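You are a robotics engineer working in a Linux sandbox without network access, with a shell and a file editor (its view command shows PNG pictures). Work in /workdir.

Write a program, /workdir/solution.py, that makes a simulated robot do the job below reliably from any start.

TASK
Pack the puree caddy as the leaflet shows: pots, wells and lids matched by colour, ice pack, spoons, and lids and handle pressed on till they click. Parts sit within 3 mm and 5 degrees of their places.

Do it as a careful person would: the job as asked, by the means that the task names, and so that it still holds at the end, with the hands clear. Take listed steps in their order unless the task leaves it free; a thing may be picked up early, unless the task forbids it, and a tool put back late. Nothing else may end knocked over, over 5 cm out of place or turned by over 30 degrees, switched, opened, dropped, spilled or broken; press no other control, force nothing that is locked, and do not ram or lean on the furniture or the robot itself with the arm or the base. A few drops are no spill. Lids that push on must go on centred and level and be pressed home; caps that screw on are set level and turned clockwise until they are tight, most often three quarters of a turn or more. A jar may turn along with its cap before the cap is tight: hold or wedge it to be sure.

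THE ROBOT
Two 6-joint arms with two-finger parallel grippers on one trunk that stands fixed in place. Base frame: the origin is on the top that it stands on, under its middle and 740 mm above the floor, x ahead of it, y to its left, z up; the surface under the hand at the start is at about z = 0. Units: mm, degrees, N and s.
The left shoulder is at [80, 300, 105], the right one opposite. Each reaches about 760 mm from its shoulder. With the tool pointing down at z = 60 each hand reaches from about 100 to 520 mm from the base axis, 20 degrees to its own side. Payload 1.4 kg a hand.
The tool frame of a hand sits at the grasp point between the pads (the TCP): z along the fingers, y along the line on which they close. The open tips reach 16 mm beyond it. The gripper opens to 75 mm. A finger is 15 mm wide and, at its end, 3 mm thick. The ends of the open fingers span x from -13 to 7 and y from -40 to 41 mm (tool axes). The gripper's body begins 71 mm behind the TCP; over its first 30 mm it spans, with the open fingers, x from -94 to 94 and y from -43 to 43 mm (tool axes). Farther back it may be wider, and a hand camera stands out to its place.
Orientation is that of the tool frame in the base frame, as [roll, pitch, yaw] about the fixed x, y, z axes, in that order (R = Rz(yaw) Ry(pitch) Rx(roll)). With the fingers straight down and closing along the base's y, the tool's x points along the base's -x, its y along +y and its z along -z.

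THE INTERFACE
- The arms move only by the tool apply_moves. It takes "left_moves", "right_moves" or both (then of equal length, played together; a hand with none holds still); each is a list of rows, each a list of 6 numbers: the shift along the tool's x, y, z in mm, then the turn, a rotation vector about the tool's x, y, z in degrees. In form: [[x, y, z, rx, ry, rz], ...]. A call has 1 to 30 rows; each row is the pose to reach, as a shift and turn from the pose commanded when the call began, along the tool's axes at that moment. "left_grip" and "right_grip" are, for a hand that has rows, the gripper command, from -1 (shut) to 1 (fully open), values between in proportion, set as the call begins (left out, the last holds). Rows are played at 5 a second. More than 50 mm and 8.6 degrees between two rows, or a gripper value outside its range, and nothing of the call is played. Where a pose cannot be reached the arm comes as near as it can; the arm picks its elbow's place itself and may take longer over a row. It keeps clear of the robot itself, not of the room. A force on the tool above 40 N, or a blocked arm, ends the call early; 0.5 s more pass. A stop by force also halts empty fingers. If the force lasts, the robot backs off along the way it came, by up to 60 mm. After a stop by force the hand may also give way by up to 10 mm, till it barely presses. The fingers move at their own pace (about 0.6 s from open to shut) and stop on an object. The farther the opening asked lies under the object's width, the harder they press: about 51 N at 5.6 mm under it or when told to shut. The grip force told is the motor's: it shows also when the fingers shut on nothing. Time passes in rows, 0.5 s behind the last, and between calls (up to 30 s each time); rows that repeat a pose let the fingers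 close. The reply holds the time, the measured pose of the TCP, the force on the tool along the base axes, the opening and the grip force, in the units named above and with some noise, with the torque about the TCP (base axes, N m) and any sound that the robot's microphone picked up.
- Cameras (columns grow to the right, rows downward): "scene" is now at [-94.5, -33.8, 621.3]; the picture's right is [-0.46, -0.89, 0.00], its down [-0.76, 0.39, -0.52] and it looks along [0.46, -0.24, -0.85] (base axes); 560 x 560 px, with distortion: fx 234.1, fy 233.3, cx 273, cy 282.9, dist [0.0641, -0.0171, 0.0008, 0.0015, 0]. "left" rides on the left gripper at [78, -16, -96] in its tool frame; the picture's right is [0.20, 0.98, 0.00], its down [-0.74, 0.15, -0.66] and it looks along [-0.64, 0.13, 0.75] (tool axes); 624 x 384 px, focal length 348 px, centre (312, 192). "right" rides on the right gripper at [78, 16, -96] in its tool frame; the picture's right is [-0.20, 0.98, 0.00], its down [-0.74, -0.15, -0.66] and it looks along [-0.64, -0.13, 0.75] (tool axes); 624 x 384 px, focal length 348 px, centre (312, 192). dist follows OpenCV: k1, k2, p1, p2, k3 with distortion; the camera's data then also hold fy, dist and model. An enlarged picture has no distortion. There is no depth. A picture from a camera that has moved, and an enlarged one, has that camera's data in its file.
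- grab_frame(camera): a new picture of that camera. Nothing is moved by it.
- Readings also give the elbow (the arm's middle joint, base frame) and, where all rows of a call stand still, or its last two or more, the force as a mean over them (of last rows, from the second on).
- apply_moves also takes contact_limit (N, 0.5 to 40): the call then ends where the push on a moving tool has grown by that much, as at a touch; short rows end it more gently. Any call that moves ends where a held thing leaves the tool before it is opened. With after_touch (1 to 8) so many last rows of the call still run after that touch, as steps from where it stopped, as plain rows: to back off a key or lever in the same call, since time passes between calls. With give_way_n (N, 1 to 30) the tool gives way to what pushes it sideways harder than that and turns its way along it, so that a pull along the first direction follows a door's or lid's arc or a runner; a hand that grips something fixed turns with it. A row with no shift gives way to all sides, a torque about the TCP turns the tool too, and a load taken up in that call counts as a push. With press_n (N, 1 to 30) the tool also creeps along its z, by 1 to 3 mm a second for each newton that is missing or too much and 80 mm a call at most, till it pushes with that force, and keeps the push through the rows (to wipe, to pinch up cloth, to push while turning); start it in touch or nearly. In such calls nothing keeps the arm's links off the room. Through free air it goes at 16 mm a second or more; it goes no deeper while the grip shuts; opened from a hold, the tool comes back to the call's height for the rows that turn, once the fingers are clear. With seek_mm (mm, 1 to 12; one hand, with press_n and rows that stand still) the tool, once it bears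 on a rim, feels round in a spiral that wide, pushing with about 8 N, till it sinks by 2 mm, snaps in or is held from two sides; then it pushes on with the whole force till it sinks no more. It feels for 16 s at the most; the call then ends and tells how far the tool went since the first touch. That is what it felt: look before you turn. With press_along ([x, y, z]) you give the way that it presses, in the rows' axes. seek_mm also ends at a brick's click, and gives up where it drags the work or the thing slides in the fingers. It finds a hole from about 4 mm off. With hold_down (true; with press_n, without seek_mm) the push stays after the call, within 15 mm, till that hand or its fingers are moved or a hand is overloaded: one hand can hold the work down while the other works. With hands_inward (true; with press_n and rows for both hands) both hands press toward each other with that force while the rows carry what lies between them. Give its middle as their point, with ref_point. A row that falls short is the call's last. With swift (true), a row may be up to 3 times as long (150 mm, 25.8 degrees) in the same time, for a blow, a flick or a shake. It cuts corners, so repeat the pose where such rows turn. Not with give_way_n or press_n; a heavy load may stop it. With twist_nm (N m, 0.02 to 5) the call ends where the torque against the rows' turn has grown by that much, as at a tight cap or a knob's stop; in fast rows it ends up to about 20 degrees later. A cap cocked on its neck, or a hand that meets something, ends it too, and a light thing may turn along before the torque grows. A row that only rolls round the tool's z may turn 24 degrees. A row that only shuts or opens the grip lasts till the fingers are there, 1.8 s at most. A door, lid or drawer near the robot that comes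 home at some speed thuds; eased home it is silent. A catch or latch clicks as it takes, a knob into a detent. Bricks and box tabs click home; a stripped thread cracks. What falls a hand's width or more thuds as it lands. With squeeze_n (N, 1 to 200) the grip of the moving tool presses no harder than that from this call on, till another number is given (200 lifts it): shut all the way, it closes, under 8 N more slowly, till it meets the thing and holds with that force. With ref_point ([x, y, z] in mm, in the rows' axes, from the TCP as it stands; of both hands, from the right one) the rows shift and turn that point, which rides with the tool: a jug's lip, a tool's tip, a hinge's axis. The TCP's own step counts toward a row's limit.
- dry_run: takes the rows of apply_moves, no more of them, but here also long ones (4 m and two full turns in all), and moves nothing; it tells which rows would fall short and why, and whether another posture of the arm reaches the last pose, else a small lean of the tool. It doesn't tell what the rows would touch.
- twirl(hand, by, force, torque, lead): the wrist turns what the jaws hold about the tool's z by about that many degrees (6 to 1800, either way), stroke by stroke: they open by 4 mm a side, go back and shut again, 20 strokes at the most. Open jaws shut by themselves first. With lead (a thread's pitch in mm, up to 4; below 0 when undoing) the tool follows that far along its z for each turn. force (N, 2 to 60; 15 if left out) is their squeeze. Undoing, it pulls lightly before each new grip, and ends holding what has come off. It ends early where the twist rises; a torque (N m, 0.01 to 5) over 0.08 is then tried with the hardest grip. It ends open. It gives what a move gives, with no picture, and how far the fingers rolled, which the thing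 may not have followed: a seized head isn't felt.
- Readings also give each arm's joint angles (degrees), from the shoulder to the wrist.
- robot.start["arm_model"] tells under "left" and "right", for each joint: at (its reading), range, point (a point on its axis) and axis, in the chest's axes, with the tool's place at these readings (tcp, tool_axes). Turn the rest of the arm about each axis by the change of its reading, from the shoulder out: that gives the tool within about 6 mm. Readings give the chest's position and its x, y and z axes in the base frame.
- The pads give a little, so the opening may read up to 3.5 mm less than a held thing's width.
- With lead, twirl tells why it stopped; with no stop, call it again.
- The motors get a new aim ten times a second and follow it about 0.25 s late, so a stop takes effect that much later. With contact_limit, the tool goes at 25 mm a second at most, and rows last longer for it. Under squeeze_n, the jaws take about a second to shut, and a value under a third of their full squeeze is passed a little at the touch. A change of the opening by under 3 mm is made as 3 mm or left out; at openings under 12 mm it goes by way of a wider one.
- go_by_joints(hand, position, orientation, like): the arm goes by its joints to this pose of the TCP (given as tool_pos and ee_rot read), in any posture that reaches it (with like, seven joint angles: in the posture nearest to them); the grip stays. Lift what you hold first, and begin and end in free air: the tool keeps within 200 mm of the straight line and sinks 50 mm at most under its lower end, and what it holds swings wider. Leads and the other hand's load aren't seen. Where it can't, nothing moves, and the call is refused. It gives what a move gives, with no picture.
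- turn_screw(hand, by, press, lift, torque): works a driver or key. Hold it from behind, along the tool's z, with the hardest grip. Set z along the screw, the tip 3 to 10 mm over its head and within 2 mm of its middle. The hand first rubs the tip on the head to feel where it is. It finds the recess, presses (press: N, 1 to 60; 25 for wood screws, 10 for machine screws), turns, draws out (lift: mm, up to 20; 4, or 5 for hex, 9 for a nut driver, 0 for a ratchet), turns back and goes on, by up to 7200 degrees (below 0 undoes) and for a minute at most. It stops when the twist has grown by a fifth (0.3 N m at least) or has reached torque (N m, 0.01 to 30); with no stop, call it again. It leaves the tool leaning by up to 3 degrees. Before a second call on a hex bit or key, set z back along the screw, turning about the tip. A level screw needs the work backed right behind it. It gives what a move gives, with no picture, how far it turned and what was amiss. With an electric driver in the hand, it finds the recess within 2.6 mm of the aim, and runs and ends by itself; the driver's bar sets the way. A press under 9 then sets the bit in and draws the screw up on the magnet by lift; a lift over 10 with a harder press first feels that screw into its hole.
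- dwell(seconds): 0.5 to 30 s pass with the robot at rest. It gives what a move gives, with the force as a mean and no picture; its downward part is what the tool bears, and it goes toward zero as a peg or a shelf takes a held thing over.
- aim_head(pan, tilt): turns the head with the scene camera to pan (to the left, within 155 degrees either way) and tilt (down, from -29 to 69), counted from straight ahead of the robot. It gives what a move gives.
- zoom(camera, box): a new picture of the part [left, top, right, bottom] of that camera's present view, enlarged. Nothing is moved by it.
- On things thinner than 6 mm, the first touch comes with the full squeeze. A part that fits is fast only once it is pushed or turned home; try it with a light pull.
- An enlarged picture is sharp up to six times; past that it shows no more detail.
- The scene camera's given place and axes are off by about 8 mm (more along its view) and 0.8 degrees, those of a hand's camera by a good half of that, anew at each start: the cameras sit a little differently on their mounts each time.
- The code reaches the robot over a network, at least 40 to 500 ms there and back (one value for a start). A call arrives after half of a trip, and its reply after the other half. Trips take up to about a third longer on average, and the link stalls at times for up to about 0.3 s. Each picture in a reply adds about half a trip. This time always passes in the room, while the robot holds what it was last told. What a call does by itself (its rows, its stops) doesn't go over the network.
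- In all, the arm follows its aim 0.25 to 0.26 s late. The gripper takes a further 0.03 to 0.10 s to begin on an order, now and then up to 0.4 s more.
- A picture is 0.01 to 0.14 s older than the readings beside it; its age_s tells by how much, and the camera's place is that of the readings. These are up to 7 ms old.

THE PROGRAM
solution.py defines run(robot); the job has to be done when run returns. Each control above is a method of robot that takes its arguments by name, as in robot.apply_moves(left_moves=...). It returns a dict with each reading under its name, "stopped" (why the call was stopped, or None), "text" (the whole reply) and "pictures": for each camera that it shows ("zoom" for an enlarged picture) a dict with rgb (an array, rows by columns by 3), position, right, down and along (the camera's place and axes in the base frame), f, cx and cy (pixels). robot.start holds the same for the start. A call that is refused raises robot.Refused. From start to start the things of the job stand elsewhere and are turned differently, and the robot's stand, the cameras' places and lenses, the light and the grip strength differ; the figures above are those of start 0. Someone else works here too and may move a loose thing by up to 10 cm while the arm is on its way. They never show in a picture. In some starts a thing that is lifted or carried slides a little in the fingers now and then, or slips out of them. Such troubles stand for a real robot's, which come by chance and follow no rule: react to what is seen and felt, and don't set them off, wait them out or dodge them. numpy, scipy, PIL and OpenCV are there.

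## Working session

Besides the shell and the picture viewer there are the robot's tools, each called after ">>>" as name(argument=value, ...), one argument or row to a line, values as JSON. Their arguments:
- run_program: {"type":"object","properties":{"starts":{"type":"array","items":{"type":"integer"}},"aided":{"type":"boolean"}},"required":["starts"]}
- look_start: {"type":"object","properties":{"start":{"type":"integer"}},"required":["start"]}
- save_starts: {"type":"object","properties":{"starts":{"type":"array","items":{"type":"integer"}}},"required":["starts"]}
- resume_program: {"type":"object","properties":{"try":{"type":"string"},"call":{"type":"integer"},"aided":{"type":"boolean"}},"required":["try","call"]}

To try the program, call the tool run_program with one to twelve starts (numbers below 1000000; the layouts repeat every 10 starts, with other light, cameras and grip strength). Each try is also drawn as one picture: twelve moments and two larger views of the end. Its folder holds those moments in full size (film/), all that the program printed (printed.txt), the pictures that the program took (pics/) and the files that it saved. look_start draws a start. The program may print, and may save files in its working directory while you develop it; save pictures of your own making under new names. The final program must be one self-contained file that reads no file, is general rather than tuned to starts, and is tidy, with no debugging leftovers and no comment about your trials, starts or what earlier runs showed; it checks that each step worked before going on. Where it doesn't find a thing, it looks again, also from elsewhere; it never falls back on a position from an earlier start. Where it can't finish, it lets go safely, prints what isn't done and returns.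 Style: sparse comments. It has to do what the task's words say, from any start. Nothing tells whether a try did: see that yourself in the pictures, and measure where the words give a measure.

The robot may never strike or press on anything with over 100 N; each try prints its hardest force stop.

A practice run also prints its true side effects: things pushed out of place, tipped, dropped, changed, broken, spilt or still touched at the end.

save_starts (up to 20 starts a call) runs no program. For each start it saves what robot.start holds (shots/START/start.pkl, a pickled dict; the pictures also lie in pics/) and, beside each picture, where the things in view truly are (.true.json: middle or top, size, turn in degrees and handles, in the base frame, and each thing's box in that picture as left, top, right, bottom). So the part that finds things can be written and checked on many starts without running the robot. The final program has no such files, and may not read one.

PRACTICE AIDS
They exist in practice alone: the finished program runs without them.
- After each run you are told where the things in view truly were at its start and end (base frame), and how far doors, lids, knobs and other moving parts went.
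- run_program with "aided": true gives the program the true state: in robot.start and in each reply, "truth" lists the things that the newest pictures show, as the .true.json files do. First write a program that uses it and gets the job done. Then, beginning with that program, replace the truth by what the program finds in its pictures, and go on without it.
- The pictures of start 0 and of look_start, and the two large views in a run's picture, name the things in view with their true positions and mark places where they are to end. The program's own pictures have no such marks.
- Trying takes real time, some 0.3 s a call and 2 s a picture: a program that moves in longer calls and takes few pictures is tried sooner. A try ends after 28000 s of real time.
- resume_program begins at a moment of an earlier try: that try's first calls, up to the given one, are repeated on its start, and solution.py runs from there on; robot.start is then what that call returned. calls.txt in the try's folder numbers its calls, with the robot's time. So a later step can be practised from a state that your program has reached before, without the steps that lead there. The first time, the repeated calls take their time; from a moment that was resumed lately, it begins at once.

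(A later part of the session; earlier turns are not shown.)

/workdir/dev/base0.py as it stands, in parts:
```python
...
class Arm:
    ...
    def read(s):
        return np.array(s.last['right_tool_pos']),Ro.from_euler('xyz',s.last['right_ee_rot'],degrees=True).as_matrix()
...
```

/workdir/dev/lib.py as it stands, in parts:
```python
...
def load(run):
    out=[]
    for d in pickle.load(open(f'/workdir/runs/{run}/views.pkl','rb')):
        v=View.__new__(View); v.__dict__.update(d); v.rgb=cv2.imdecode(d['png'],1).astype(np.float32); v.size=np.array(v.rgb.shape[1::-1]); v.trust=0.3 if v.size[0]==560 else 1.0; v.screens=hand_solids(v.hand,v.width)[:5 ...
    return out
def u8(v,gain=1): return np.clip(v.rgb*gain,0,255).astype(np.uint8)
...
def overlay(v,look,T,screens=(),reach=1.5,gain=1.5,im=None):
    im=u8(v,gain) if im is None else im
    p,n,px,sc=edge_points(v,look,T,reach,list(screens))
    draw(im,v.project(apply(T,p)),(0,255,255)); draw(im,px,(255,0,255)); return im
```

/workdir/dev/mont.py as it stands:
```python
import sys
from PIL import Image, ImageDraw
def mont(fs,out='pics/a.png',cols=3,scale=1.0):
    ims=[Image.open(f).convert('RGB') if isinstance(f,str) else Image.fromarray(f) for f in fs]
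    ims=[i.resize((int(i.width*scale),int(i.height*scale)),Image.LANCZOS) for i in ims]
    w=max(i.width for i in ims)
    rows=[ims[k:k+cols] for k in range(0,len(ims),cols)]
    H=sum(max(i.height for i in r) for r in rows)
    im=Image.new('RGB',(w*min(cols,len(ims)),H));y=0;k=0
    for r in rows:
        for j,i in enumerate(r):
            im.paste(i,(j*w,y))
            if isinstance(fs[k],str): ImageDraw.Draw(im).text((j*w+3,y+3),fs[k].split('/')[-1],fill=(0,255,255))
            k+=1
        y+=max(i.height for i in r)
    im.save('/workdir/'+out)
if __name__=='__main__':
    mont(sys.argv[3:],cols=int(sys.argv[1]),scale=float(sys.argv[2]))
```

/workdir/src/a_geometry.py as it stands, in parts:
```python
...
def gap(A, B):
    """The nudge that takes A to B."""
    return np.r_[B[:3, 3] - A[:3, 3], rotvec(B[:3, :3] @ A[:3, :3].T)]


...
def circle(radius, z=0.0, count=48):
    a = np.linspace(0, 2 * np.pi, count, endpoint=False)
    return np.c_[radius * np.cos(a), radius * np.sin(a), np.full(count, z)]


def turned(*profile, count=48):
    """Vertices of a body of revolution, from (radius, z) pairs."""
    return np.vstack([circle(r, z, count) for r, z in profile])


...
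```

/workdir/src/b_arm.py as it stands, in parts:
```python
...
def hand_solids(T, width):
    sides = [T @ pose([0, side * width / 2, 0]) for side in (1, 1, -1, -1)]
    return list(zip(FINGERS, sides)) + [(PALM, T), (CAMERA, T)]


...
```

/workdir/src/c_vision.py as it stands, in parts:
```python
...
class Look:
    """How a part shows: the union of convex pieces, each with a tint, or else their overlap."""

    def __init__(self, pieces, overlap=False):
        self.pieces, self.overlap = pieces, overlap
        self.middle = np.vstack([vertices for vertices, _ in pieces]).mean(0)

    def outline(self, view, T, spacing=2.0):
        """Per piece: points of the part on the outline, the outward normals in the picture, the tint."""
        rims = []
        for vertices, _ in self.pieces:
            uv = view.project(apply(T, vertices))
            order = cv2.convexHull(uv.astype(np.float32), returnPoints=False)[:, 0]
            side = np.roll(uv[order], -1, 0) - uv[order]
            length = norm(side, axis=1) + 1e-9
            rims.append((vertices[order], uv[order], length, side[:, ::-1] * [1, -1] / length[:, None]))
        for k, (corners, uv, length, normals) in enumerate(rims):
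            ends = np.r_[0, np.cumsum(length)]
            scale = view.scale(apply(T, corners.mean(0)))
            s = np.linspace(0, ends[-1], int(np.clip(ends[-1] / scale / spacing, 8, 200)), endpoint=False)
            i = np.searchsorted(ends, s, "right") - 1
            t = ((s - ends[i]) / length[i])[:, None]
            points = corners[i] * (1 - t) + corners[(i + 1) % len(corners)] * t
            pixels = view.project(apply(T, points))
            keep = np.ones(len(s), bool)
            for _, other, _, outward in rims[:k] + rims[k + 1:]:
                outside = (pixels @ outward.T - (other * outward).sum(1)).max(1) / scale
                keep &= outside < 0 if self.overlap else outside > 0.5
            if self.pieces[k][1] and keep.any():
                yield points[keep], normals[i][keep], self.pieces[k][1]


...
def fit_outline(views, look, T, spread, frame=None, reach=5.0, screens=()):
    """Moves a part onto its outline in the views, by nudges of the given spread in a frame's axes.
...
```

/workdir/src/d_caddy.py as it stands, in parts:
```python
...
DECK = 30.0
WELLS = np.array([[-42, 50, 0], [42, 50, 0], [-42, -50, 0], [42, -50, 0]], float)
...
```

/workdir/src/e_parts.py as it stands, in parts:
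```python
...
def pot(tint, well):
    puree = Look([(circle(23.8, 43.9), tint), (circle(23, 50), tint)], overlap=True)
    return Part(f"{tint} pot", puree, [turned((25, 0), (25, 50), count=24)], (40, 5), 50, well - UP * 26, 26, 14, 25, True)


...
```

>>> run_program(
  starts=[0],
  aided=true,
)

```text
start 0: the program ran to its end; ended at 408 s after 301 calls; force stops 2, the hardest at 46 N; side effects: none; picture: runs/010_start0/film.png
truly, at the start (base frame, mm): puree caddy middle [284.0, -241.0, 15.0], turned -91.0 degrees; carrot puree pot middle [318.0, 69.0, 39.0], turned -112.0 degrees; pea puree pot middle [238.0, -32.0, 39.0], turned -92.0 degrees; plum puree pot middle [323.0, -27.0, 39.0], turned -72.0 degrees; banana puree pot middle [233.0, 64.0, 39.0], turned -52.0 degrees; ice pack middle [420.0, 26.0, 35.0], turned -87.0 degrees; feeding spoon middle [395.0, -440.0, 71.0], turned -90.0 degrees; feeding spoon middle [395.0, -520.0, 71.0], turned -90.0 degrees; orange pot lid middle [240.0, -528.0, 15.0], turned -90.0 degrees; green pot lid middle [325.0, -432.0, 15.0], turned -90.0 degrees; purple pot lid middle [240.0, -432.0, 15.0], turned -90.0 degrees; yellow pot lid middle [325.0, -528.0, 15.0], turned -90.0 degrees; caddy handle middle [437.0, -480.0, 70.0], turned -90.0 degrees; right caddy parts board middle [325.0, -480.0, 17.0], turned -90.0 degrees; small laundry bin middle [305.0, -735.0, 38.0], turned -90.0 degrees; orange t-shirt middle [317.0, -742.0, 33.0], its own corners (two of the hem, then the upper outer ends) [[262.0, -773.0, 6.0], [273.0, -707.0, 6.0], [298.0, -658.0, 8.0], [345.0, -766.0, 5.0]], the middle of its top edge [317.0, -680.0, 31.0], 21% lying open
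truly, at the end (base frame, mm): puree caddy middle [284.0, -241.0, 15.0], turned -91.0 degrees; carrot puree pot middle [318.0, 69.0, 39.0], turned -112.0 degrees; pea puree pot middle [334.0, -284.0, 31.0], turned -91.0 degrees; plum puree pot middle [323.0, -27.0, 39.0], turned -72.0 degrees; banana puree pot middle [233.0, 64.0, 39.0], turned -52.0 degrees; ice pack middle [283.0, -242.0, 37.0], turned -91.0 degrees; feeding spoon middle [333.0, -343.0, 66.0], turned -92.0 degrees; feeding spoon middle [395.0, -520.0, 71.0], turned -90.0 degrees; orange pot lid middle [240.0, -528.0, 15.0], turned -90.0 degrees; green pot lid middle [334.0, -284.0, 55.0], turned -71.0 degrees; purple pot lid middle [240.0, -432.0, 15.0], turned -90.0 degrees; yellow pot lid middle [325.0, -528.0, 15.0], turned -90.0 degrees; caddy handle middle [284.0, -241.0, 67.0], turned 88.0 degrees; right caddy parts board middle [325.0, -480.0, 17.0], turned -90.0 degrees; puree caddy leaflet middle [586.0, -312.0, 133.0], turned -90.0 degrees; left caddy parts board middle [321.0, 21.0, 7.0], turned -87.0 degrees
```

```bash
cd /workdir && cut -c1-190 runs/010_start0/notes.txt
```

```text
('orange', 'green', 'purple', 'yellow') [ 279.27 -243.23   30.  ] -91.50 15 [0.28 0.28 0.26 0.08 0.11 0.13]
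== pea pot 17.50 0 0
found True [-1.81  0.37 -0.22  0.    0.    0.  ]
 arrive [0.97 3.32 5.14 0.27 0.3  0.02]
 settle True [0.39 0.29 0.39 0.22 0.18 0.02] [ 1.9  2.  -1.4]
found True [ 1.99 -0.91  0.32  0.    0.    0.  ]
 grip 49.30 23.70 [ 0.08 -0.62  0.6   0.24  0.09 -0.07] [2.32 3.73 0.14]
  up [ 1.7   2.26  4.29  0.31 -0.42  0.11] [ 0.6  1.3 -2.8] 49.30
  up [ 1.16  1.14 11.38  0.32 -0.43  0.01] [-2.4 -2.1 -2.7] 49.30
  up [-0.41 -0.3  15.77  0.03 -0.09  0.1 ] [ 0.4  0.4 -3. ] 49.30
  feel [ 0.13  0.22  0.36  0.1  -0.46 -0.  ] 0.89 100.00
  feel [ 0.24  1.05  0.54 -0.1   0.18  0.  ] 0.73 44.00
  feel [ 0.16  0.24  0.31  0.08 -0.43 -0.  ] 0.83 136.00
  feel [-0.11 -0.04 -0.23 -0.13  0.04 -0.  ] 1.00 114.00
  feel [-0.08 -0.34 -0.45 -0.1   0.38 -0.  ] 1.00 62.00
  feel [ 0.02 -0.03 -0.42 -0.13  0.17 -0.  ] 1.00 178.00
 caddy [-0.04  0.14  0.    0.    0.    0.16]
 settle True [-0.26  0.17 29.92  0.06  0.06  0.2 ]
  down [-0.96  0.06 27.13  0.06  0.05  0.1 ] lag 0.21 [ 2.  -0.5  0.9]
  down [-0.66 -0.08 25.24 -0.   -0.07  0.1 ] lag 1.31 [ 1.2 -0.4  0.7]
  down [ 0.48  0.23 22.35  0.02 -0.16  0.2 ] lag 1.42 [-1.  -0.5  1.2]
  down [ 1.29  0.63 19.36  0.02 -0.16  0.2 ] lag 1.42 [-0.6  0.2  0.6]
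  down [-0.7  -0.54 15.67  0.09 -0.04  0.  ] lag 0.73 [1.7 0.2 0.4]
  down [-0.64 -0.89 13.68  0.12 -0.13 -0.1 ] lag 1.72 [-0.3 -0.2  1.4]
  down [ 0.25 -0.81 10.79  0.12 -0.13 -0.1 ] lag 1.83 [ 0.2 -0.2  0.8]
  down [ 0.93  0.48  8.29 -0.03  0.03  0.2 ] lag 2.34 [-0.9 -0.6  0.4]
  down [ 0.44  0.3   5.1  -0.03  0.03  0.2 ] lag 2.15 [-0.4  0.2  1.2]
  down [-1.03  0.04  1.91 -0.06  0.12  0.1 ] lag 1.97 [0.7 1.1 0.9]
  down [-0.55 -0.14  1.3  -0.06  0.12  0.1 ] lag 4.37 [2.1 0.7 8.1]
  down [-0.92 -0.03  0.71 -0.16  0.09  0.1 ] lag 6.78 [ 4.1  0.1 17.9]
  down [-1.07  0.27  0.21 -0.18  0.18  0.2 ] lag 9.29 [ 1.  -0.1 20.6]
 end [-0.32 -0.2   1.19  0.26 -0.37 -0.  ] 0.99 224.00
== green lid -10.50 25 20
found True [ 0.86  1.72 -0.19  0.    0.    0.  ]
 arrive [-1.29  1.14  4.78 -0.13 -0.13 -0.12]
 settle True [ 0.13  0.13 -0.09 -0.1  -0.04 -0.01] [ 2.7 -0.7  0.2]
found True [ 0.36 -0.04  0.18  0.    0.    0.  ]
 grip 54.30 37.20 [-0.76  0.91  0.5  -0.14 -0.24  0.08] [ 2.43 -1.67  0.1 ]
  up [ 0.59 -0.39  4.47 -0.11 -0.08 -0.05] [ 0.4 -0.1 -2.9] 54.30
  up [ 1.02  0.06 11.54 -0.13 -0.17  0.05] [ 0.2 -0.1 -2.6] 54.30
  up [-0.99 -0.48 17.4  -0.11 -0.08 -0.14] [-1.1  0.  -2.4] 54.30
  feel [ 1.08  0.85 -0.57 -0.11  0.15 -0.  ] 1.00 126.00
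  feel [ 0.34  0.12  0.22 -0.11 -0.32 -0.  ] 1.00 70.00
  feel [ 0.84  0.81 -0.13 -0.12 -0.1  -0.  ] 1.00 198.00
  feel [ 0.08 -0.36 -0.   -0.03  0.12 -0.  ] 0.98 122.00
  feel [ 0.5   0.64  0.58 -0.05 -0.17 -0.  ] 0.51 42.00
  feel [ 0.05 -0.37  0.05 -0.03  0.08  0.  ] 0.98 192.00
 caddy [-1.01 -0.09  0.    0.    0.   -0.  ]
 settle True [ 0.21 -0.42 12.56 -0.07 -0.31 -0.27]
  down [-0.27 -0.   10.36 -0.02 -0.01 -0.13] lag 0.82 [ 0.3 -1.3  1.9]
  down [-0.11 -0.08  6.67 -0.02  0.09 -0.23] lag 0.14 [-0.2  0.2  2.4]
  down [-0.96  0.2   3.98  0.14  0.3  -0.14] lag 0.48 [-0.2 -0.2  1.9]
  down [-0.76  0.53  1.78  0.04  0.29  0.02] lag 1.30 [-2.3 -0.6  8.4]
  down [-0.37  0.98  1.1   0.08 -0.    0.02] lag 3.60 [-4.2 -0.3 17.3]
   TEXT t 170.90 ['heard: snap']
  down [-1.34  0.7  -2.2   0.15  0.21 -0.04] lag 3.33 [-4.9  0.1 21.5]
  down [-0.84  0.79 -3.3   0.14  0.21  0.06] lag 5.24 [-6.9 -1.5 25. ]
  down [-1.66  0.39 -5.    0.15  0.21 -0.04] lag 6.56 [-9.7 -0.7 30.8]
   STOP stopped in row 2 (right hand): the force on the tool passed its limit at 43 N (the readings are from after the stop); the commanded pose is now the measured one t 174.90 [ 320.76 -28
   TEXT t 174.90 ['stops so far: 1, the hardest at 43 N', 'stopped in row 2 (right hand): the force on the tool passed its limit at 43 N (the readings are from after the stop); the commanded
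  down [ 0.76  0.43 -0.87  0.26 -0.87 -0.14] lag 0.08 [-6.5 -0.3 15.6]
   TEXT t 176.80 ['stops so far: 1, the hardest at 43 N']
   TEXT t 178.80 ['stops so far: 1, the hardest at 43 N']
   TEXT t 180.50 ['stops so far: 1, the hardest at 43 N']
 end [ 1.71 -0.11  1.01  0.14 -1.01 -0.  ] 0.92 232.00
== ice pack 92.50 15 0
   TEXT t 183.90 ['stops so far: 1, the hardest at 43 N']
   TEXT t 188.00 ['stops so far: 1, the hardest at 43 N']
found True [-2.35  2.1  -0.11  0.    0.    0.84]
   TEXT t 190.90 ['stops so far: 1, the hardest at 43 N']
   TEXT t 192.30 ['stops so far: 1, the hardest at 43 N']
   TEXT t 193.70 ['stops so far: 1, the hardest at 43 N']
   TEXT t 194.90 ['stops so far: 1, the hardest at 43 N']
   TEXT t 196.40 ['stops so far: 1, the hardest at 43 N']
   TEXT t 197.70 ['stops so far: 1, the hardest at 43 N']
   TEXT t 199.00 ['stops so far: 1, the hardest at 43 N']
   TEXT t 200.30 ['stops so far: 1, the hardest at 43 N']
   TEXT t 201.60 ['stops so far: 1, the hardest at 43 N']
   TEXT t 202.80 ['stops so far: 1, the hardest at 43 N']
   TEXT t 204.70 ['stops so far: 1, the hardest at 43 N']
 arrive [-0.71 -1.35  5.05 -0.1   0.22  0.32]
   TEXT t 206.00 ['stops so far: 1, the hardest at 43 N']
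   TEXT t 207.30 ['stops so far: 1, the hardest at 43 N']
 settle True [-0.02  0.09  0.52  0.    0.03  0.26] [-3.2 -3.6 -1.7]
found True [0.23 1.39 0.16 0.   0.   0.12]
   TEXT t 210.00 ['stops so far: 1, the hardest at 43 N']
 grip 18.50 50.80 [-0.25 -0.48 -0.78 -0.   -0.16  0.11] [4.76 3.98 2.52]
   TEXT t 211.30 ['stops so far: 1, the hardest at 43 N']
  up [ 2.1   2.36  8.7   0.4  -0.56 -0.06] [-5.8 -4.9 -2.8] 18.50
   TEXT t 212.70 ['stops so far: 1, the hardest at 43 N']
  up [ 2.02  1.45 13.82  0.31 -0.57 -0.16] [-6.2 -4.9 -3.6] 18.50
   TEXT t 213.90 ['stops so far: 1, the hardest at 43 N']
  up [ 0.38  0.35 20.54  0.21 -0.38 -0.11] [-7.4 -4.7 -3.5] 18.50
   TEXT t 215.20 ['stops so far: 1, the hardest at 43 N']
  up [-0.01  0.39 26.55  0.   -0.2  -0.15] [-6.7 -5.9 -3.6] 18.50
   TEXT t 216.50 ['stops so far: 1, the hardest at 43 N']
  up [ 1.55 -0.37 33.89  0.01 -0.09 -0.32] [-5.7 -5.3 -4.4] 18.50
  feel [ 1.31 -0.15 -0.45 -0.67  0.4   0.4 ] 0.71 100.00
  feel [ 0.67 -0.22  0.14 -0.12  0.65  0.44] 1.00 236.00
  feel [ 0.81 -0.32  0.04 -0.48  0.27  0.27] 0.90 336.00
   TEXT t 222.50 ['stops so far: 1, the hardest at 43 N']
   TEXT t 223.80 ['stops so far: 1, the hardest at 43 N']
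   TEXT t 225.00 ['stops so far: 1, the hardest at 43 N']
  feel [ 0.36 -1.17 -2.09  0.53 -0.26  0.01] 1.00 132.00
  feel [-0.01 -0.77 -1.81  0.56 -0.06  0.4 ] 1.00 174.00
  feel [ 0.27 -1.42 -1.39  0.26 -0.42  0.07] 1.00 306.00
 caddy [-0.22  1.34  0.    0.    0.    0.02]
   TEXT t 228.30 ['stops so far: 1, the hardest at 43 N']
   TEXT t 229.60 ['stops so far: 1, the hardest at 43 N']
   TEXT t 230.80 ['stops so far: 1, the hardest at 43 N']
   TEXT t 232.10 ['stops so far: 1, the hardest at 43 N']
 settle True [ 0.12  0.07 30.09  0.2  -0.16  0.1 ]
   TEXT t 233.40 ['stops so far: 1, the hardest at 43 N']
  down [ 0.6   0.35 28.01  0.19 -0.25 -0.03] lag 0.90 [-1.2 -1.1 -0.3]
   TEXT t 234.70 ['stops so far: 1, the hardest at 43 N']
  down [-0.18  0.66 25.6   0.1  -0.06  0.02] lag 1.49 [-0.3 -0.5  0.3]
   TEXT t 236.00 ['stops so far: 1, the hardest at 43 N']
  down [-0.27  0.08 22.11  0.11 -0.06  0.02] lag 0.99 [ 0.4 -0.2  0.7]
   TEXT t 237.20 ['stops so far: 1, the hardest at 43 N']
  down [ 0.23 -0.12 18.62  0.11 -0.06 -0.08] lag 0.50 [-0.5  0.3  1.1]
   TEXT t 238.50 ['stops so far: 1, the hardest at 43 N']
  down [-0.09  0.44 15.92  0.1  -0.15 -0.  ] lag 0.79 [0.5 0.3 1.2]
   TEXT t 239.80 ['stops so far: 1, the hardest at 43 N']
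  down [-0.38  0.43 13.03  0.1  -0.06  0.12] lag 0.89 [ 0.8 -0.5  0.6]
   TEXT t 241.10 ['stops so far: 1, the hardest at 43 N']
  down [-0.02 -0.02 10.54  0.02  0.14 -0.02] lag 1.41 [-0.1  0.1  0.7]
   TEXT t 242.40 ['stops so far: 1, the hardest at 43 N']
  down [ 0.18 -0.13  6.85  0.02  0.14 -0.02] lag 0.73 [-0.5 -0.4  0.5]
   TEXT t 243.70 ['stops so far: 1, the hardest at 43 N']
  down [-0.57  0.54  4.06  0.01  0.04  0.15] lag 0.93 [ 0.3 -0.8  0.3]
   TEXT t 244.90 ['stops so far: 1, the hardest at 43 N']
  down [-0.34 -0.33  2.77  0.02  0.04  0.05] lag 2.64 [0.3 0.8 8.6]
   TEXT t 246.20 ['stops so far: 1, the hardest at 43 N']
  down [-0.65  0.33  1.78  0.21  0.03  0.15] lag 4.64 [ 0.4 -0.8 19.9]
   TEXT t 247.50 ['stops so far: 1, the hardest at 43 N']
  down [-1.34  0.24  0.07  0.01  0.04  0.15] lag 5.93 [ 0.9 -4.8 23.9]
   TEXT t 248.80 ['stops so far: 1, the hardest at 43 N']
  down [-3.56 -0.62 -1.94 -0.06  0.43  0.05] lag 6.95 [-3.3 -1.7 27.4]
   TEXT t 250.10 ['stops so far: 1, the hardest at 43 N']
  down [-3.42 -0.56 -2.83 -0.22  1.01  0.  ] lag 9.10 [-4.9 -3.1 35.9]
   TEXT t 252.00 ['stops so far: 1, the hardest at 43 N']
   TEXT t 254.10 ['stops so far: 1, the hardest at 43 N']
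   TEXT t 255.80 ['stops so far: 1, the hardest at 43 N']
 end [-0.42 -0.31  2.27  0.22  0.18  0.1 ] 0.96 230.00
== far spoon -90.50 15 0
   TEXT t 259.10 ['stops so far: 1, the hardest at 43 N']
   TEXT t 266.10 ['stops so far: 1, the hardest at 43 N']
found True [ 2.05  0.8   0.06  0.    0.   -0.49]
   TEXT t 269.00 ['stops so far: 1, the hardest at 43 N']
   TEXT t 270.30 ['stops so far: 1, the hardest at 43 N']
   TEXT t 271.60 ['stops so far: 1, the hardest at 43 N']
   TEXT t 273.30 ['stops so far: 1, the hardest at 43 N']
 arrive [-3.25  0.31  3.92  0.08  0.37 -0.31]
   TEXT t 274.60 ['stops so far: 1, the hardest at 43 N']
   TEXT t 275.80 ['stops so far: 1, the hardest at 43 N']
   TEXT t 277.10 ['stops so far: 1, the hardest at 43 N']
   TEXT t 278.40 ['stops so far: 1, the hardest at 43 N']
   TEXT t 279.70 ['stops so far: 1, the hardest at 43 N']
 settle True [ 0.13  0.13 -0.52 -0.14 -0.1   0.13] [-4.3  1.9 -1.3]
found True [ 0.43  0.17 -0.08  0.    0.    0.13]
   TEXT t 282.40 ['stops so far: 1, the hardest at 43 N']
 grip 7.00 51.20 [ 1.02 -0.58 -0.53 -0.15 -0.1   0.13] [-2.22  0.77 -0.2 ]
   TEXT t 283.70 ['stops so far: 1, the hardest at 43 N']
  up [ 0.32 -0.14  6.21  0.01  0.    0.2 ] [-5.   1.7 -2.3] 7.00
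   TEXT t 285.00 ['stops so far: 1, the hardest at 43 N']
  up [ 0.45  0.6  11.72  0.01 -0.    0.3 ] [-5.3  1.  -2.7] 7.00
   TEXT t 286.30 ['stops so far: 1, the hardest at 43 N']
  up [ 0.55  0.07 17.42  0.01  0.    0.2 ] [-5.1  1.1 -2.6] 7.00
   TEXT t 287.50 ['stops so far: 1, the hardest at 43 N']
  up [ 1.25 -1.35 24.19 -0.1  -0.28 -0.02] [-4.6  1.6 -2.8] 7.00
   TEXT t 288.80 ['stops so far: 1, the hardest at 43 N']
  up [ 1.16 -0.04 30.52  0.   -0.09  0.12] [-5.2  2.7 -2.7] 7.00
   TEXT t 290.10 ['stops so far: 1, the hardest at 43 N']
  up [-0.07  0.98 35.76  0.    0.    0.3 ] [-4.6  0.4 -2.1] 7.00
   TEXT t 291.40 ['stops so far: 1, the hardest at 43 N']
  up [ 0.36  0.64 42.48  0.   -0.    0.1 ] [-5.3  1.  -2.9] 7.00
  feel [-0.79  0.93  0.65  0.2   0.21 -0.08] 0.84 96.00
  feel [-0.81  0.27 -0.52 -0.32 -0.55  0.12] 0.99 144.00
  feel [-1.02  0.82  1.35  0.19  0.2  -0.04] 0.88 230.00
   TEXT t 295.10 ['stops so far: 1, the hardest at 43 N']
   TEXT t 296.30 ['stops so far: 1, the hardest at 43 N']
   TEXT t 297.60 ['stops so far: 1, the hardest at 43 N']
   TEXT t 298.90 ['stops so far: 1, the hardest at 43 N']
   TEXT t 300.20 ['stops so far: 1, the hardest at 43 N']
  feel [-0.56  0.12 -0.28 -0.09  0.48  0.02] 1.00 114.00
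  feel [ 0.75  0.69 -0.58 -0.19 -0.48  0.  ] 0.98 124.00
  feel [ 0.58  0.32 -1.17 -0.03 -0.08 -0.05] 0.99 240.00
 caddy None
   TEXT t 303.40 ['stops so far: 1, the hardest at 43 N']
   TEXT t 304.70 ['stops so far: 1, the hardest at 43 N']
   TEXT t 306.00 ['stops so far: 1, the hardest at 43 N']
   TEXT t 307.30 ['stops so far: 1, the hardest at 43 N']
   TEXT t 308.50 ['stops so far: 1, the hardest at 43 N']
 settle True [ 0.28 -0.24 27.45 -0.09  0.02  0.01]
   TEXT t 309.80 ['stops so far: 1, the hardest at 43 N']
  down [-0.4  -0.02 25.06 -0.09  0.02  0.11] lag 0.60 [3.9 0.2 1.7]
   TEXT t 311.10 ['stops so far: 1, the hardest at 43 N']
  down [-0.81 -0.1  22.06 -0.09  0.01  0.02] lag 0.60 [3.4 0.9 1.4]
   TEXT t 312.40 ['stops so far: 1, the hardest at 43 N']
  down [ 0.26  0.18 19.15 -0.09 -0.08  0.14] lag 0.69 [ 2.  -0.2  0.8]
   TEXT t 313.70 ['stops so far: 1, the hardest at 43 N']
  down [ 0.06 -0.23 15.95  0.   -0.09 -0.06] lag 0.49 [1.1 0.1 1.4]
   TEXT t 315.00 ['stops so far: 1, the hardest at 43 N']
  down [ 0.06  0.1  12.85  0.01 -0.09 -0.06] lag 0.39 [ 1.  -0.4  1.4]
   TEXT t 316.20 ['stops so far: 1, the hardest at 43 N']
  down [ 0.5  -0.7   9.24 -0.   -0.18 -0.13] lag -0.23 [0.6 0.6 1.3]
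   TEXT t 317.60 ['stops so far: 1, the hardest at 43 N']
  down [-0.06 -0.48  7.65  0.01 -0.09 -0.06] lag 1.18 [-0.6  0.1  0. ]
   TEXT t 318.80 ['stops so far: 1, the hardest at 43 N']
  down [-0.62 -0.06  3.85  0.12  0.    0.01] lag 0.38 [1.5 0.5 0.5]
   TEXT t 320.10 ['stops so far: 1, the hardest at 43 N']
  down [-0.51  0.52  1.25  0.11  0.    0.11] lag 0.78 [ 0.6 -0.5  0.7]
   TEXT t 321.40 ['stops so far: 1, the hardest at 43 N']
  down [-0.39  0.48 -0.44  0.02  0.1   0.19] lag 2.09 [ 1.7 -0.9  9.1]
   TEXT t 322.70 ['stops so far: 1, the hardest at 43 N']
  down [-0.42  0.95 -0.84  0.01  0.01  0.31] lag 4.69 [ 0.2 -0.4 13.3]
   TEXT t 324.00 ['stops so far: 1, the hardest at 43 N']
  down [-1.1  -0.05 -1.86  0.   -0.18  0.17] lag 6.67 [-0.5 -0.8 23.1]
   TEXT t 325.30 ['stops so far: 1, the hardest at 43 N']
  down [-3.03  0.42 -4.93  0.03  0.29  0.24] lag 6.60 [-0.4  0.  24.5]
   TEXT t 326.60 ['stops so far: 1, the hardest at 43 N']
  down [-3.54  0.03 -6.21  0.04  0.48  0.28] lag 8.34 [-2.6  0.6 28.7]
   TEXT t 328.40 ['stops so far: 1, the hardest at 43 N']
   TEXT t 330.50 ['stops so far: 1, the hardest at 43 N']
   TEXT t 332.20 ['stops so far: 1, the hardest at 43 N']
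 end [-0.05 -1.1  -0.49 -0.44  0.07 -0.05] 0.93 156.00
== handle -90.50 20 180
   TEXT t 335.60 ['stops so far: 1, the hardest at 43 N']
   TEXT t 338.70 ['stops so far: 1, the hardest at 43 N']
found True [ 2.7   1.16 -0.81  0.    0.    0.15]
   TEXT t 341.80 ['stops so far: 1, the hardest at 43 N']
   TEXT t 343.00 ['stops so far: 1, the hardest at 43 N']
   TEXT t 344.30 ['stops so far: 1, the hardest at 43 N']
   TEXT t 345.60 ['stops so far: 1, the hardest at 43 N']
   TEXT t 347.30 ['stops so far: 1, the hardest at 43 N']
 arrive [-2.3   0.56  3.52  0.21  0.54 -0.15]
   TEXT t 348.50 ['stops so far: 1, the hardest at 43 N']
   TEXT t 349.90 ['stops so far: 1, the hardest at 43 N']
 settle True [ 0.07 -0.21  0.36  0.19 -0.01  0.06] [ 5.3 -1.9  2.1]
found True [-0.19 -0.29 -0.37  0.    0.    0.29]
   TEXT t 352.60 ['stops so far: 1, the hardest at 43 N']
 grip 16.50 51.00 [ 0.04  0.29 -0.54  0.08 -0.    0.06] [ 5.73 -2.08  1.87]
   TEXT t 354.00 ['stops so far: 1, the hardest at 43 N']
  up [ 1.89 -0.6   4.86 -0.11 -0.36  0.04] [-1.8  1.2 -2.2] 16.50
   TEXT t 355.30 ['stops so far: 1, the hardest at 43 N']
  up [ 0.91  0.04 10.58 -0.11 -0.37  0.04] [ 0.7 -0.7 -1.7] 16.50
   TEXT t 356.60 ['stops so far: 1, the hardest at 43 N']
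  up [ 1.2  -0.41 19.67 -0.22 -0.45 -0.02] [-5.6  2.  -2.8] 16.50
   TEXT t 357.90 ['stops so far: 1, the hardest at 43 N']
  up [ 2.12 -0.4  26.18 -0.22 -0.45  0.07] [-5.6  1.9 -2.8] 16.50
   TEXT t 359.10 ['stops so far: 1, the hardest at 43 N']
  up [ 1.21  0.42 32.54 -0.   -0.09  0.03] [-5.   1.  -2.8] 16.50
   TEXT t 360.40 ['stops so far: 1, the hardest at 43 N']
  up [-0.97 -0.36 39.18  0.   -0.01 -0.1 ] [-6.4  2.2 -2.7] 16.50
  feel [-0.44  0.81  0.45  0.93  0.02 -0.76] 0.88 98.00
  feel [ 0.39  0.67 -1.05  0.55 -0.2   0.44] 0.91 270.00
  feel [ 0.53  0.73 -1.11  0.48  0.06  0.03] 0.89 354.00
   TEXT t 371.70 ['stops so far: 1, the hardest at 43 N']
   TEXT t 373.00 ['stops so far: 1, the hardest at 43 N']
   TEXT t 374.20 ['stops so far: 1, the hardest at 43 N']
   TEXT t 375.50 ['stops so far: 1, the hardest at 43 N']
   TEXT t 376.80 ['stops so far: 1, the hardest at 43 N']
  feel [ 0.18 -1.02 -0.69  0.58  0.15 -0.71] 0.74 56.00
  feel [-0.91 -1.21 -0.29  0.51 -0.1  -0.48] 0.96 328.00
  feel [-0.66 -1.37 -0.05  0.41 -0.21 -0.54] 0.93 386.00
 caddy [ 0.23 -0.15  0.    0.    0.   -0.19]
   TEXT t 380.40 ['stops so far: 1, the hardest at 43 N']
   TEXT t 381.70 ['stops so far: 1, the hardest at 43 N']
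   TEXT t 383.00 ['stops so far: 1, the hardest at 43 N']
 settle True [ 0.21  0.17 23.11 -0.27 -0.07  0.16]
   TEXT t 384.20 ['stops so far: 1, the hardest at 43 N']
  down [ 0.96 -0.95 20.93 -0.25  0.02 -0.2 ] lag 0.81 [-0.9 -0.2  1. ]
   TEXT t 385.50 ['stops so far: 1, the hardest at 43 N']
  down [-0.53 -0.91 18.02 -0.14  0.2  -0.23] lag 0.91 [1.9 1.2 2. ]
   TEXT t 386.80 ['stops so far: 1, the hardest at 43 N']
  down [-0.25  0.58 16.01  0.05  0.09 -0.07] lag 1.90 [2.7 0.7 0.3]
   TEXT t 388.10 ['stops so far: 1, the hardest at 43 N']
  down [-0.3   0.34 12.7   0.15 -0.01 -0.11] lag 1.60 [3.2 0.8 1.6]
   TEXT t 389.40 ['stops so far: 1, the hardest at 43 N']
  down [-0.09  0.61 10.4   0.14 -0.01  0.09] lag 2.30 [-0.5 -0.7  0.5]
   TEXT t 390.70 ['stops so far: 1, the hardest at 43 N']
  down [-0.4   1.    7.2   0.14 -0.01  0.09] lag 2.10 [ 0.  -0.4  1.7]
   TEXT t 392.00 ['stops so far: 1, the hardest at 43 N']
  down [-0.   -0.13  5.01  0.05 -0.01 -0.11] lag 2.91 [-0.1  0.9  1.2]
   TEXT t 393.30 ['stops so far: 1, the hardest at 43 N']
  down [ 0.16 -0.    1.72  0.06  0.09 -0.07] lag 2.62 [-0.4  0.7  1.1]
   TEXT t 394.60 ['stops so far: 1, the hardest at 43 N']
  down [-0.   -0.16  0.12  0.15 -0.01 -0.11] lag 4.02 [-0.1  0.9  9.9]
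   TEXT t 395.80 ['heard: snap', 'stops so far: 1, the hardest at 43 N']
  down [ 0.16  0.4  -1.4   0.32 -0.3  -0.11] lag 5.50 [ 1.6 -0.9 19.3]
   TEXT t 397.10 ['stops so far: 1, the hardest at 43 N']
  down [-0.83  1.47 -3.89  0.25  0.07  0.13] lag 6.01 [-1.5 -1.6 22.2]
   TEXT t 398.40 ['stops so far: 1, the hardest at 43 N']
  down [-2.32  0.65 -5.78  0.17  0.26 -0.  ] lag 7.12 [-0.3 -1.4 27.3]
   TEXT t 399.70 ['stops so far: 1, the hardest at 43 N']
  down [-2.54  1.3  -6.19  0.15  0.08  0.03] lag 9.72 [ 0.2 -6.5 37.4]
   STOP stopped in row 2 (right hand): the force on the tool passed its limit at 46 N (the readings are from after the stop); the commanded pose is now the measured one t 400.90 [ 277.83 -24
   TEXT t 400.90 ['stops so far: 2, the hardest at 46 N', 'stopped in row 2 (right hand): the force on the tool passed its limit at 46 N (the readings are from after the stop); the commanded
  down [ 0.97  2.36 -1.63  0.56 -0.97 -0.05] lag 5.48 [-2.4 -2.5 17.2]
   TEXT t 402.80 ['stops so far: 2, the hardest at 46 N']
   TEXT t 404.70 ['stops so far: 2, the hardest at 46 N']
   TEXT t 406.40 ['stops so far: 2, the hardest at 46 N']
 end [ 0.66 -0.03 -1.09 -0.18 -0.03 -0.22] 0.95 526.00
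```

```bash
cd /workdir && python3 - <<'E'
s=open('dev/lib.py').read()
s=s.replace("v.screens=hand_solids(v.hand,v.width)[:5] if hasattr(v,'hand') else []","v.screens=hand_solids(v.hand,v.width)[:5] if hasattr(v,'hand') and v.size[0]!=560 else []")
open('dev/lib.py','w').write(s)
s=open('src/c_vision.py').read()
s=s.replace('''    """How a part shows: the union of convex pieces, each with a tint, or else their overlap."""

    def __init__(self, pieces, overlap=False):
        self.pieces, self.overlap = pieces, overlap
''','''    """How a thing shows: convex pieces, each with a tint, as their "union", their "overlap" or "each" alone."""

    def __init__(self, pieces, mode="union"):
        self.pieces, self.mode = pieces, mode
''').replace('''                keep &= outside < 0 if self.overlap else outside > 0.5''','''                keep &= {"union": outside > 0.5, "overlap": outside < 0, "each": True}[self.mode]''')
open('src/c_vision.py','w').write(s)
s=open('src/e_parts.py').read()
s=s.replace("overlap=True",'"overlap"')
open('src/e_parts.py','w').write(s)
E
cat > /tmp/t9.py <<'E'
import sys; sys.path.insert(0,'/workdir/dev')
from lib import *
vs=load('010_start0')
print([ (i,v.tag) for i,v in enumerate(vs)])
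cols=('orange','green','purple','yellow')
def CL(a=118,b=85,r=12,rr=31):
    body=np.vstack([turned((r,-DECK),(r,0))+[x*(a-r),y*(b-r),0] for x in(-1,1) for y in(-1,1)])
    return Look([(body,'grey')]+[(circle(rr)+w,c) for c,w in zip(cols,WELLS)],'each')
ims=[]
for v in vs:
    if v.tag in('first',): ims.append(u8(v))
    if v.tag.endswith('wide') or v.tag in('pea pot end s','handle hover s'):
        T,sh,n=fit_outline([v],CL(),v.caddy,[3,3,0,0,0,1]); print(v.tag,gap(v.caddy,T),sh,n)
        ims.append(overlay(v,CL(),T,gain=1.2))
mont(ims,'pics/a.png',3,1)
E
python3 /tmp/t9.py
```

```text
[(0, 'first'), (1, 'first'), (2, 'pea pot look'), (3, 'pea pot look s'), (4, 'pea pot pre'), (5, 'pea pot lifted'), (6, 'pea pot lifted s'), (7, 'pea pot hover'), (8, 'pea pot hover s'), (9, 'pea pot wide'), (10, 'pea pot down'), (11, 'pea pot end'), (12, 'pea pot end s'), (13, 'green lid look'), (14, 'green lid look s'), (15, 'green lid pre'), (16, 'green lid lifted'), (17, 'green lid lifted s'), (18, 'green lid hover'), (19, 'green lid hover s'), (20, 'green lid wide'), (21, 'green lid down'), (22, 'green lid end'), (23, 'green lid end s'), (24, 'ice pack look'), (25, 'ice pack look s'), (26, 'ice pack pre'), (27, 'ice pack lifted'), (28, 'ice pack lifted s'), (29, 'ice pack hover'), (30, 'ice pack hover s'), (31, 'ice pack wide'), (32, 'ice pack down'), (33, 'ice pack end'), (34, 'ice pack end s'), (35, 'far spoon look'), (36, 'far spoon look s'), (37, 'far spoon pre'), (38, 'far spoon lifted'), (39, 'far spoon lifted s'), (40, 'far spoon hover'), (41, 'far spoon hover s'), (42, 'far spoon wide'), (43, 'far spoon down'), (44, 'far spoon end'), (45, 'far spoon end s'), (46, 'handle look'), (47, 'handle look s'), (48, 'handle pre'), (49, 'handle lifted'), (50, 'handle lifted s'), (51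, 'handle hover'), (52, 'handle hover s'), (53, 'handle wide'), (54, 'handle down'), (55, 'handle end'), (56, 'handle end s')]
pea pot wide [-0.28  0.21  0.    0.    0.    0.06] 0.8105726872246696 368.0
pea pot end s [-0.01 -0.05  0.    0.    0.   -0.01] 0.9128630705394191 880.0
green lid wide [-1.34 -0.12  0.    0.    0.    0.01] 0.7729468599033816 320.0
ice pack wide [-0.1   1.22  0.    0.    0.    0.24] 0.645367412140575 404.0
far spoon wide [0.45 0.2  0.   0.   0.   0.01] 0.8823529411764706 60.0
handle hover s [ 0.08 -0.01  0.    0.    0.   -0.  ] 0.6989690721649484 678.0
handle wide [ 0.28 -0.31  0.    0.    0.   -0.2 ] 0.6653846153846154 346.0
```

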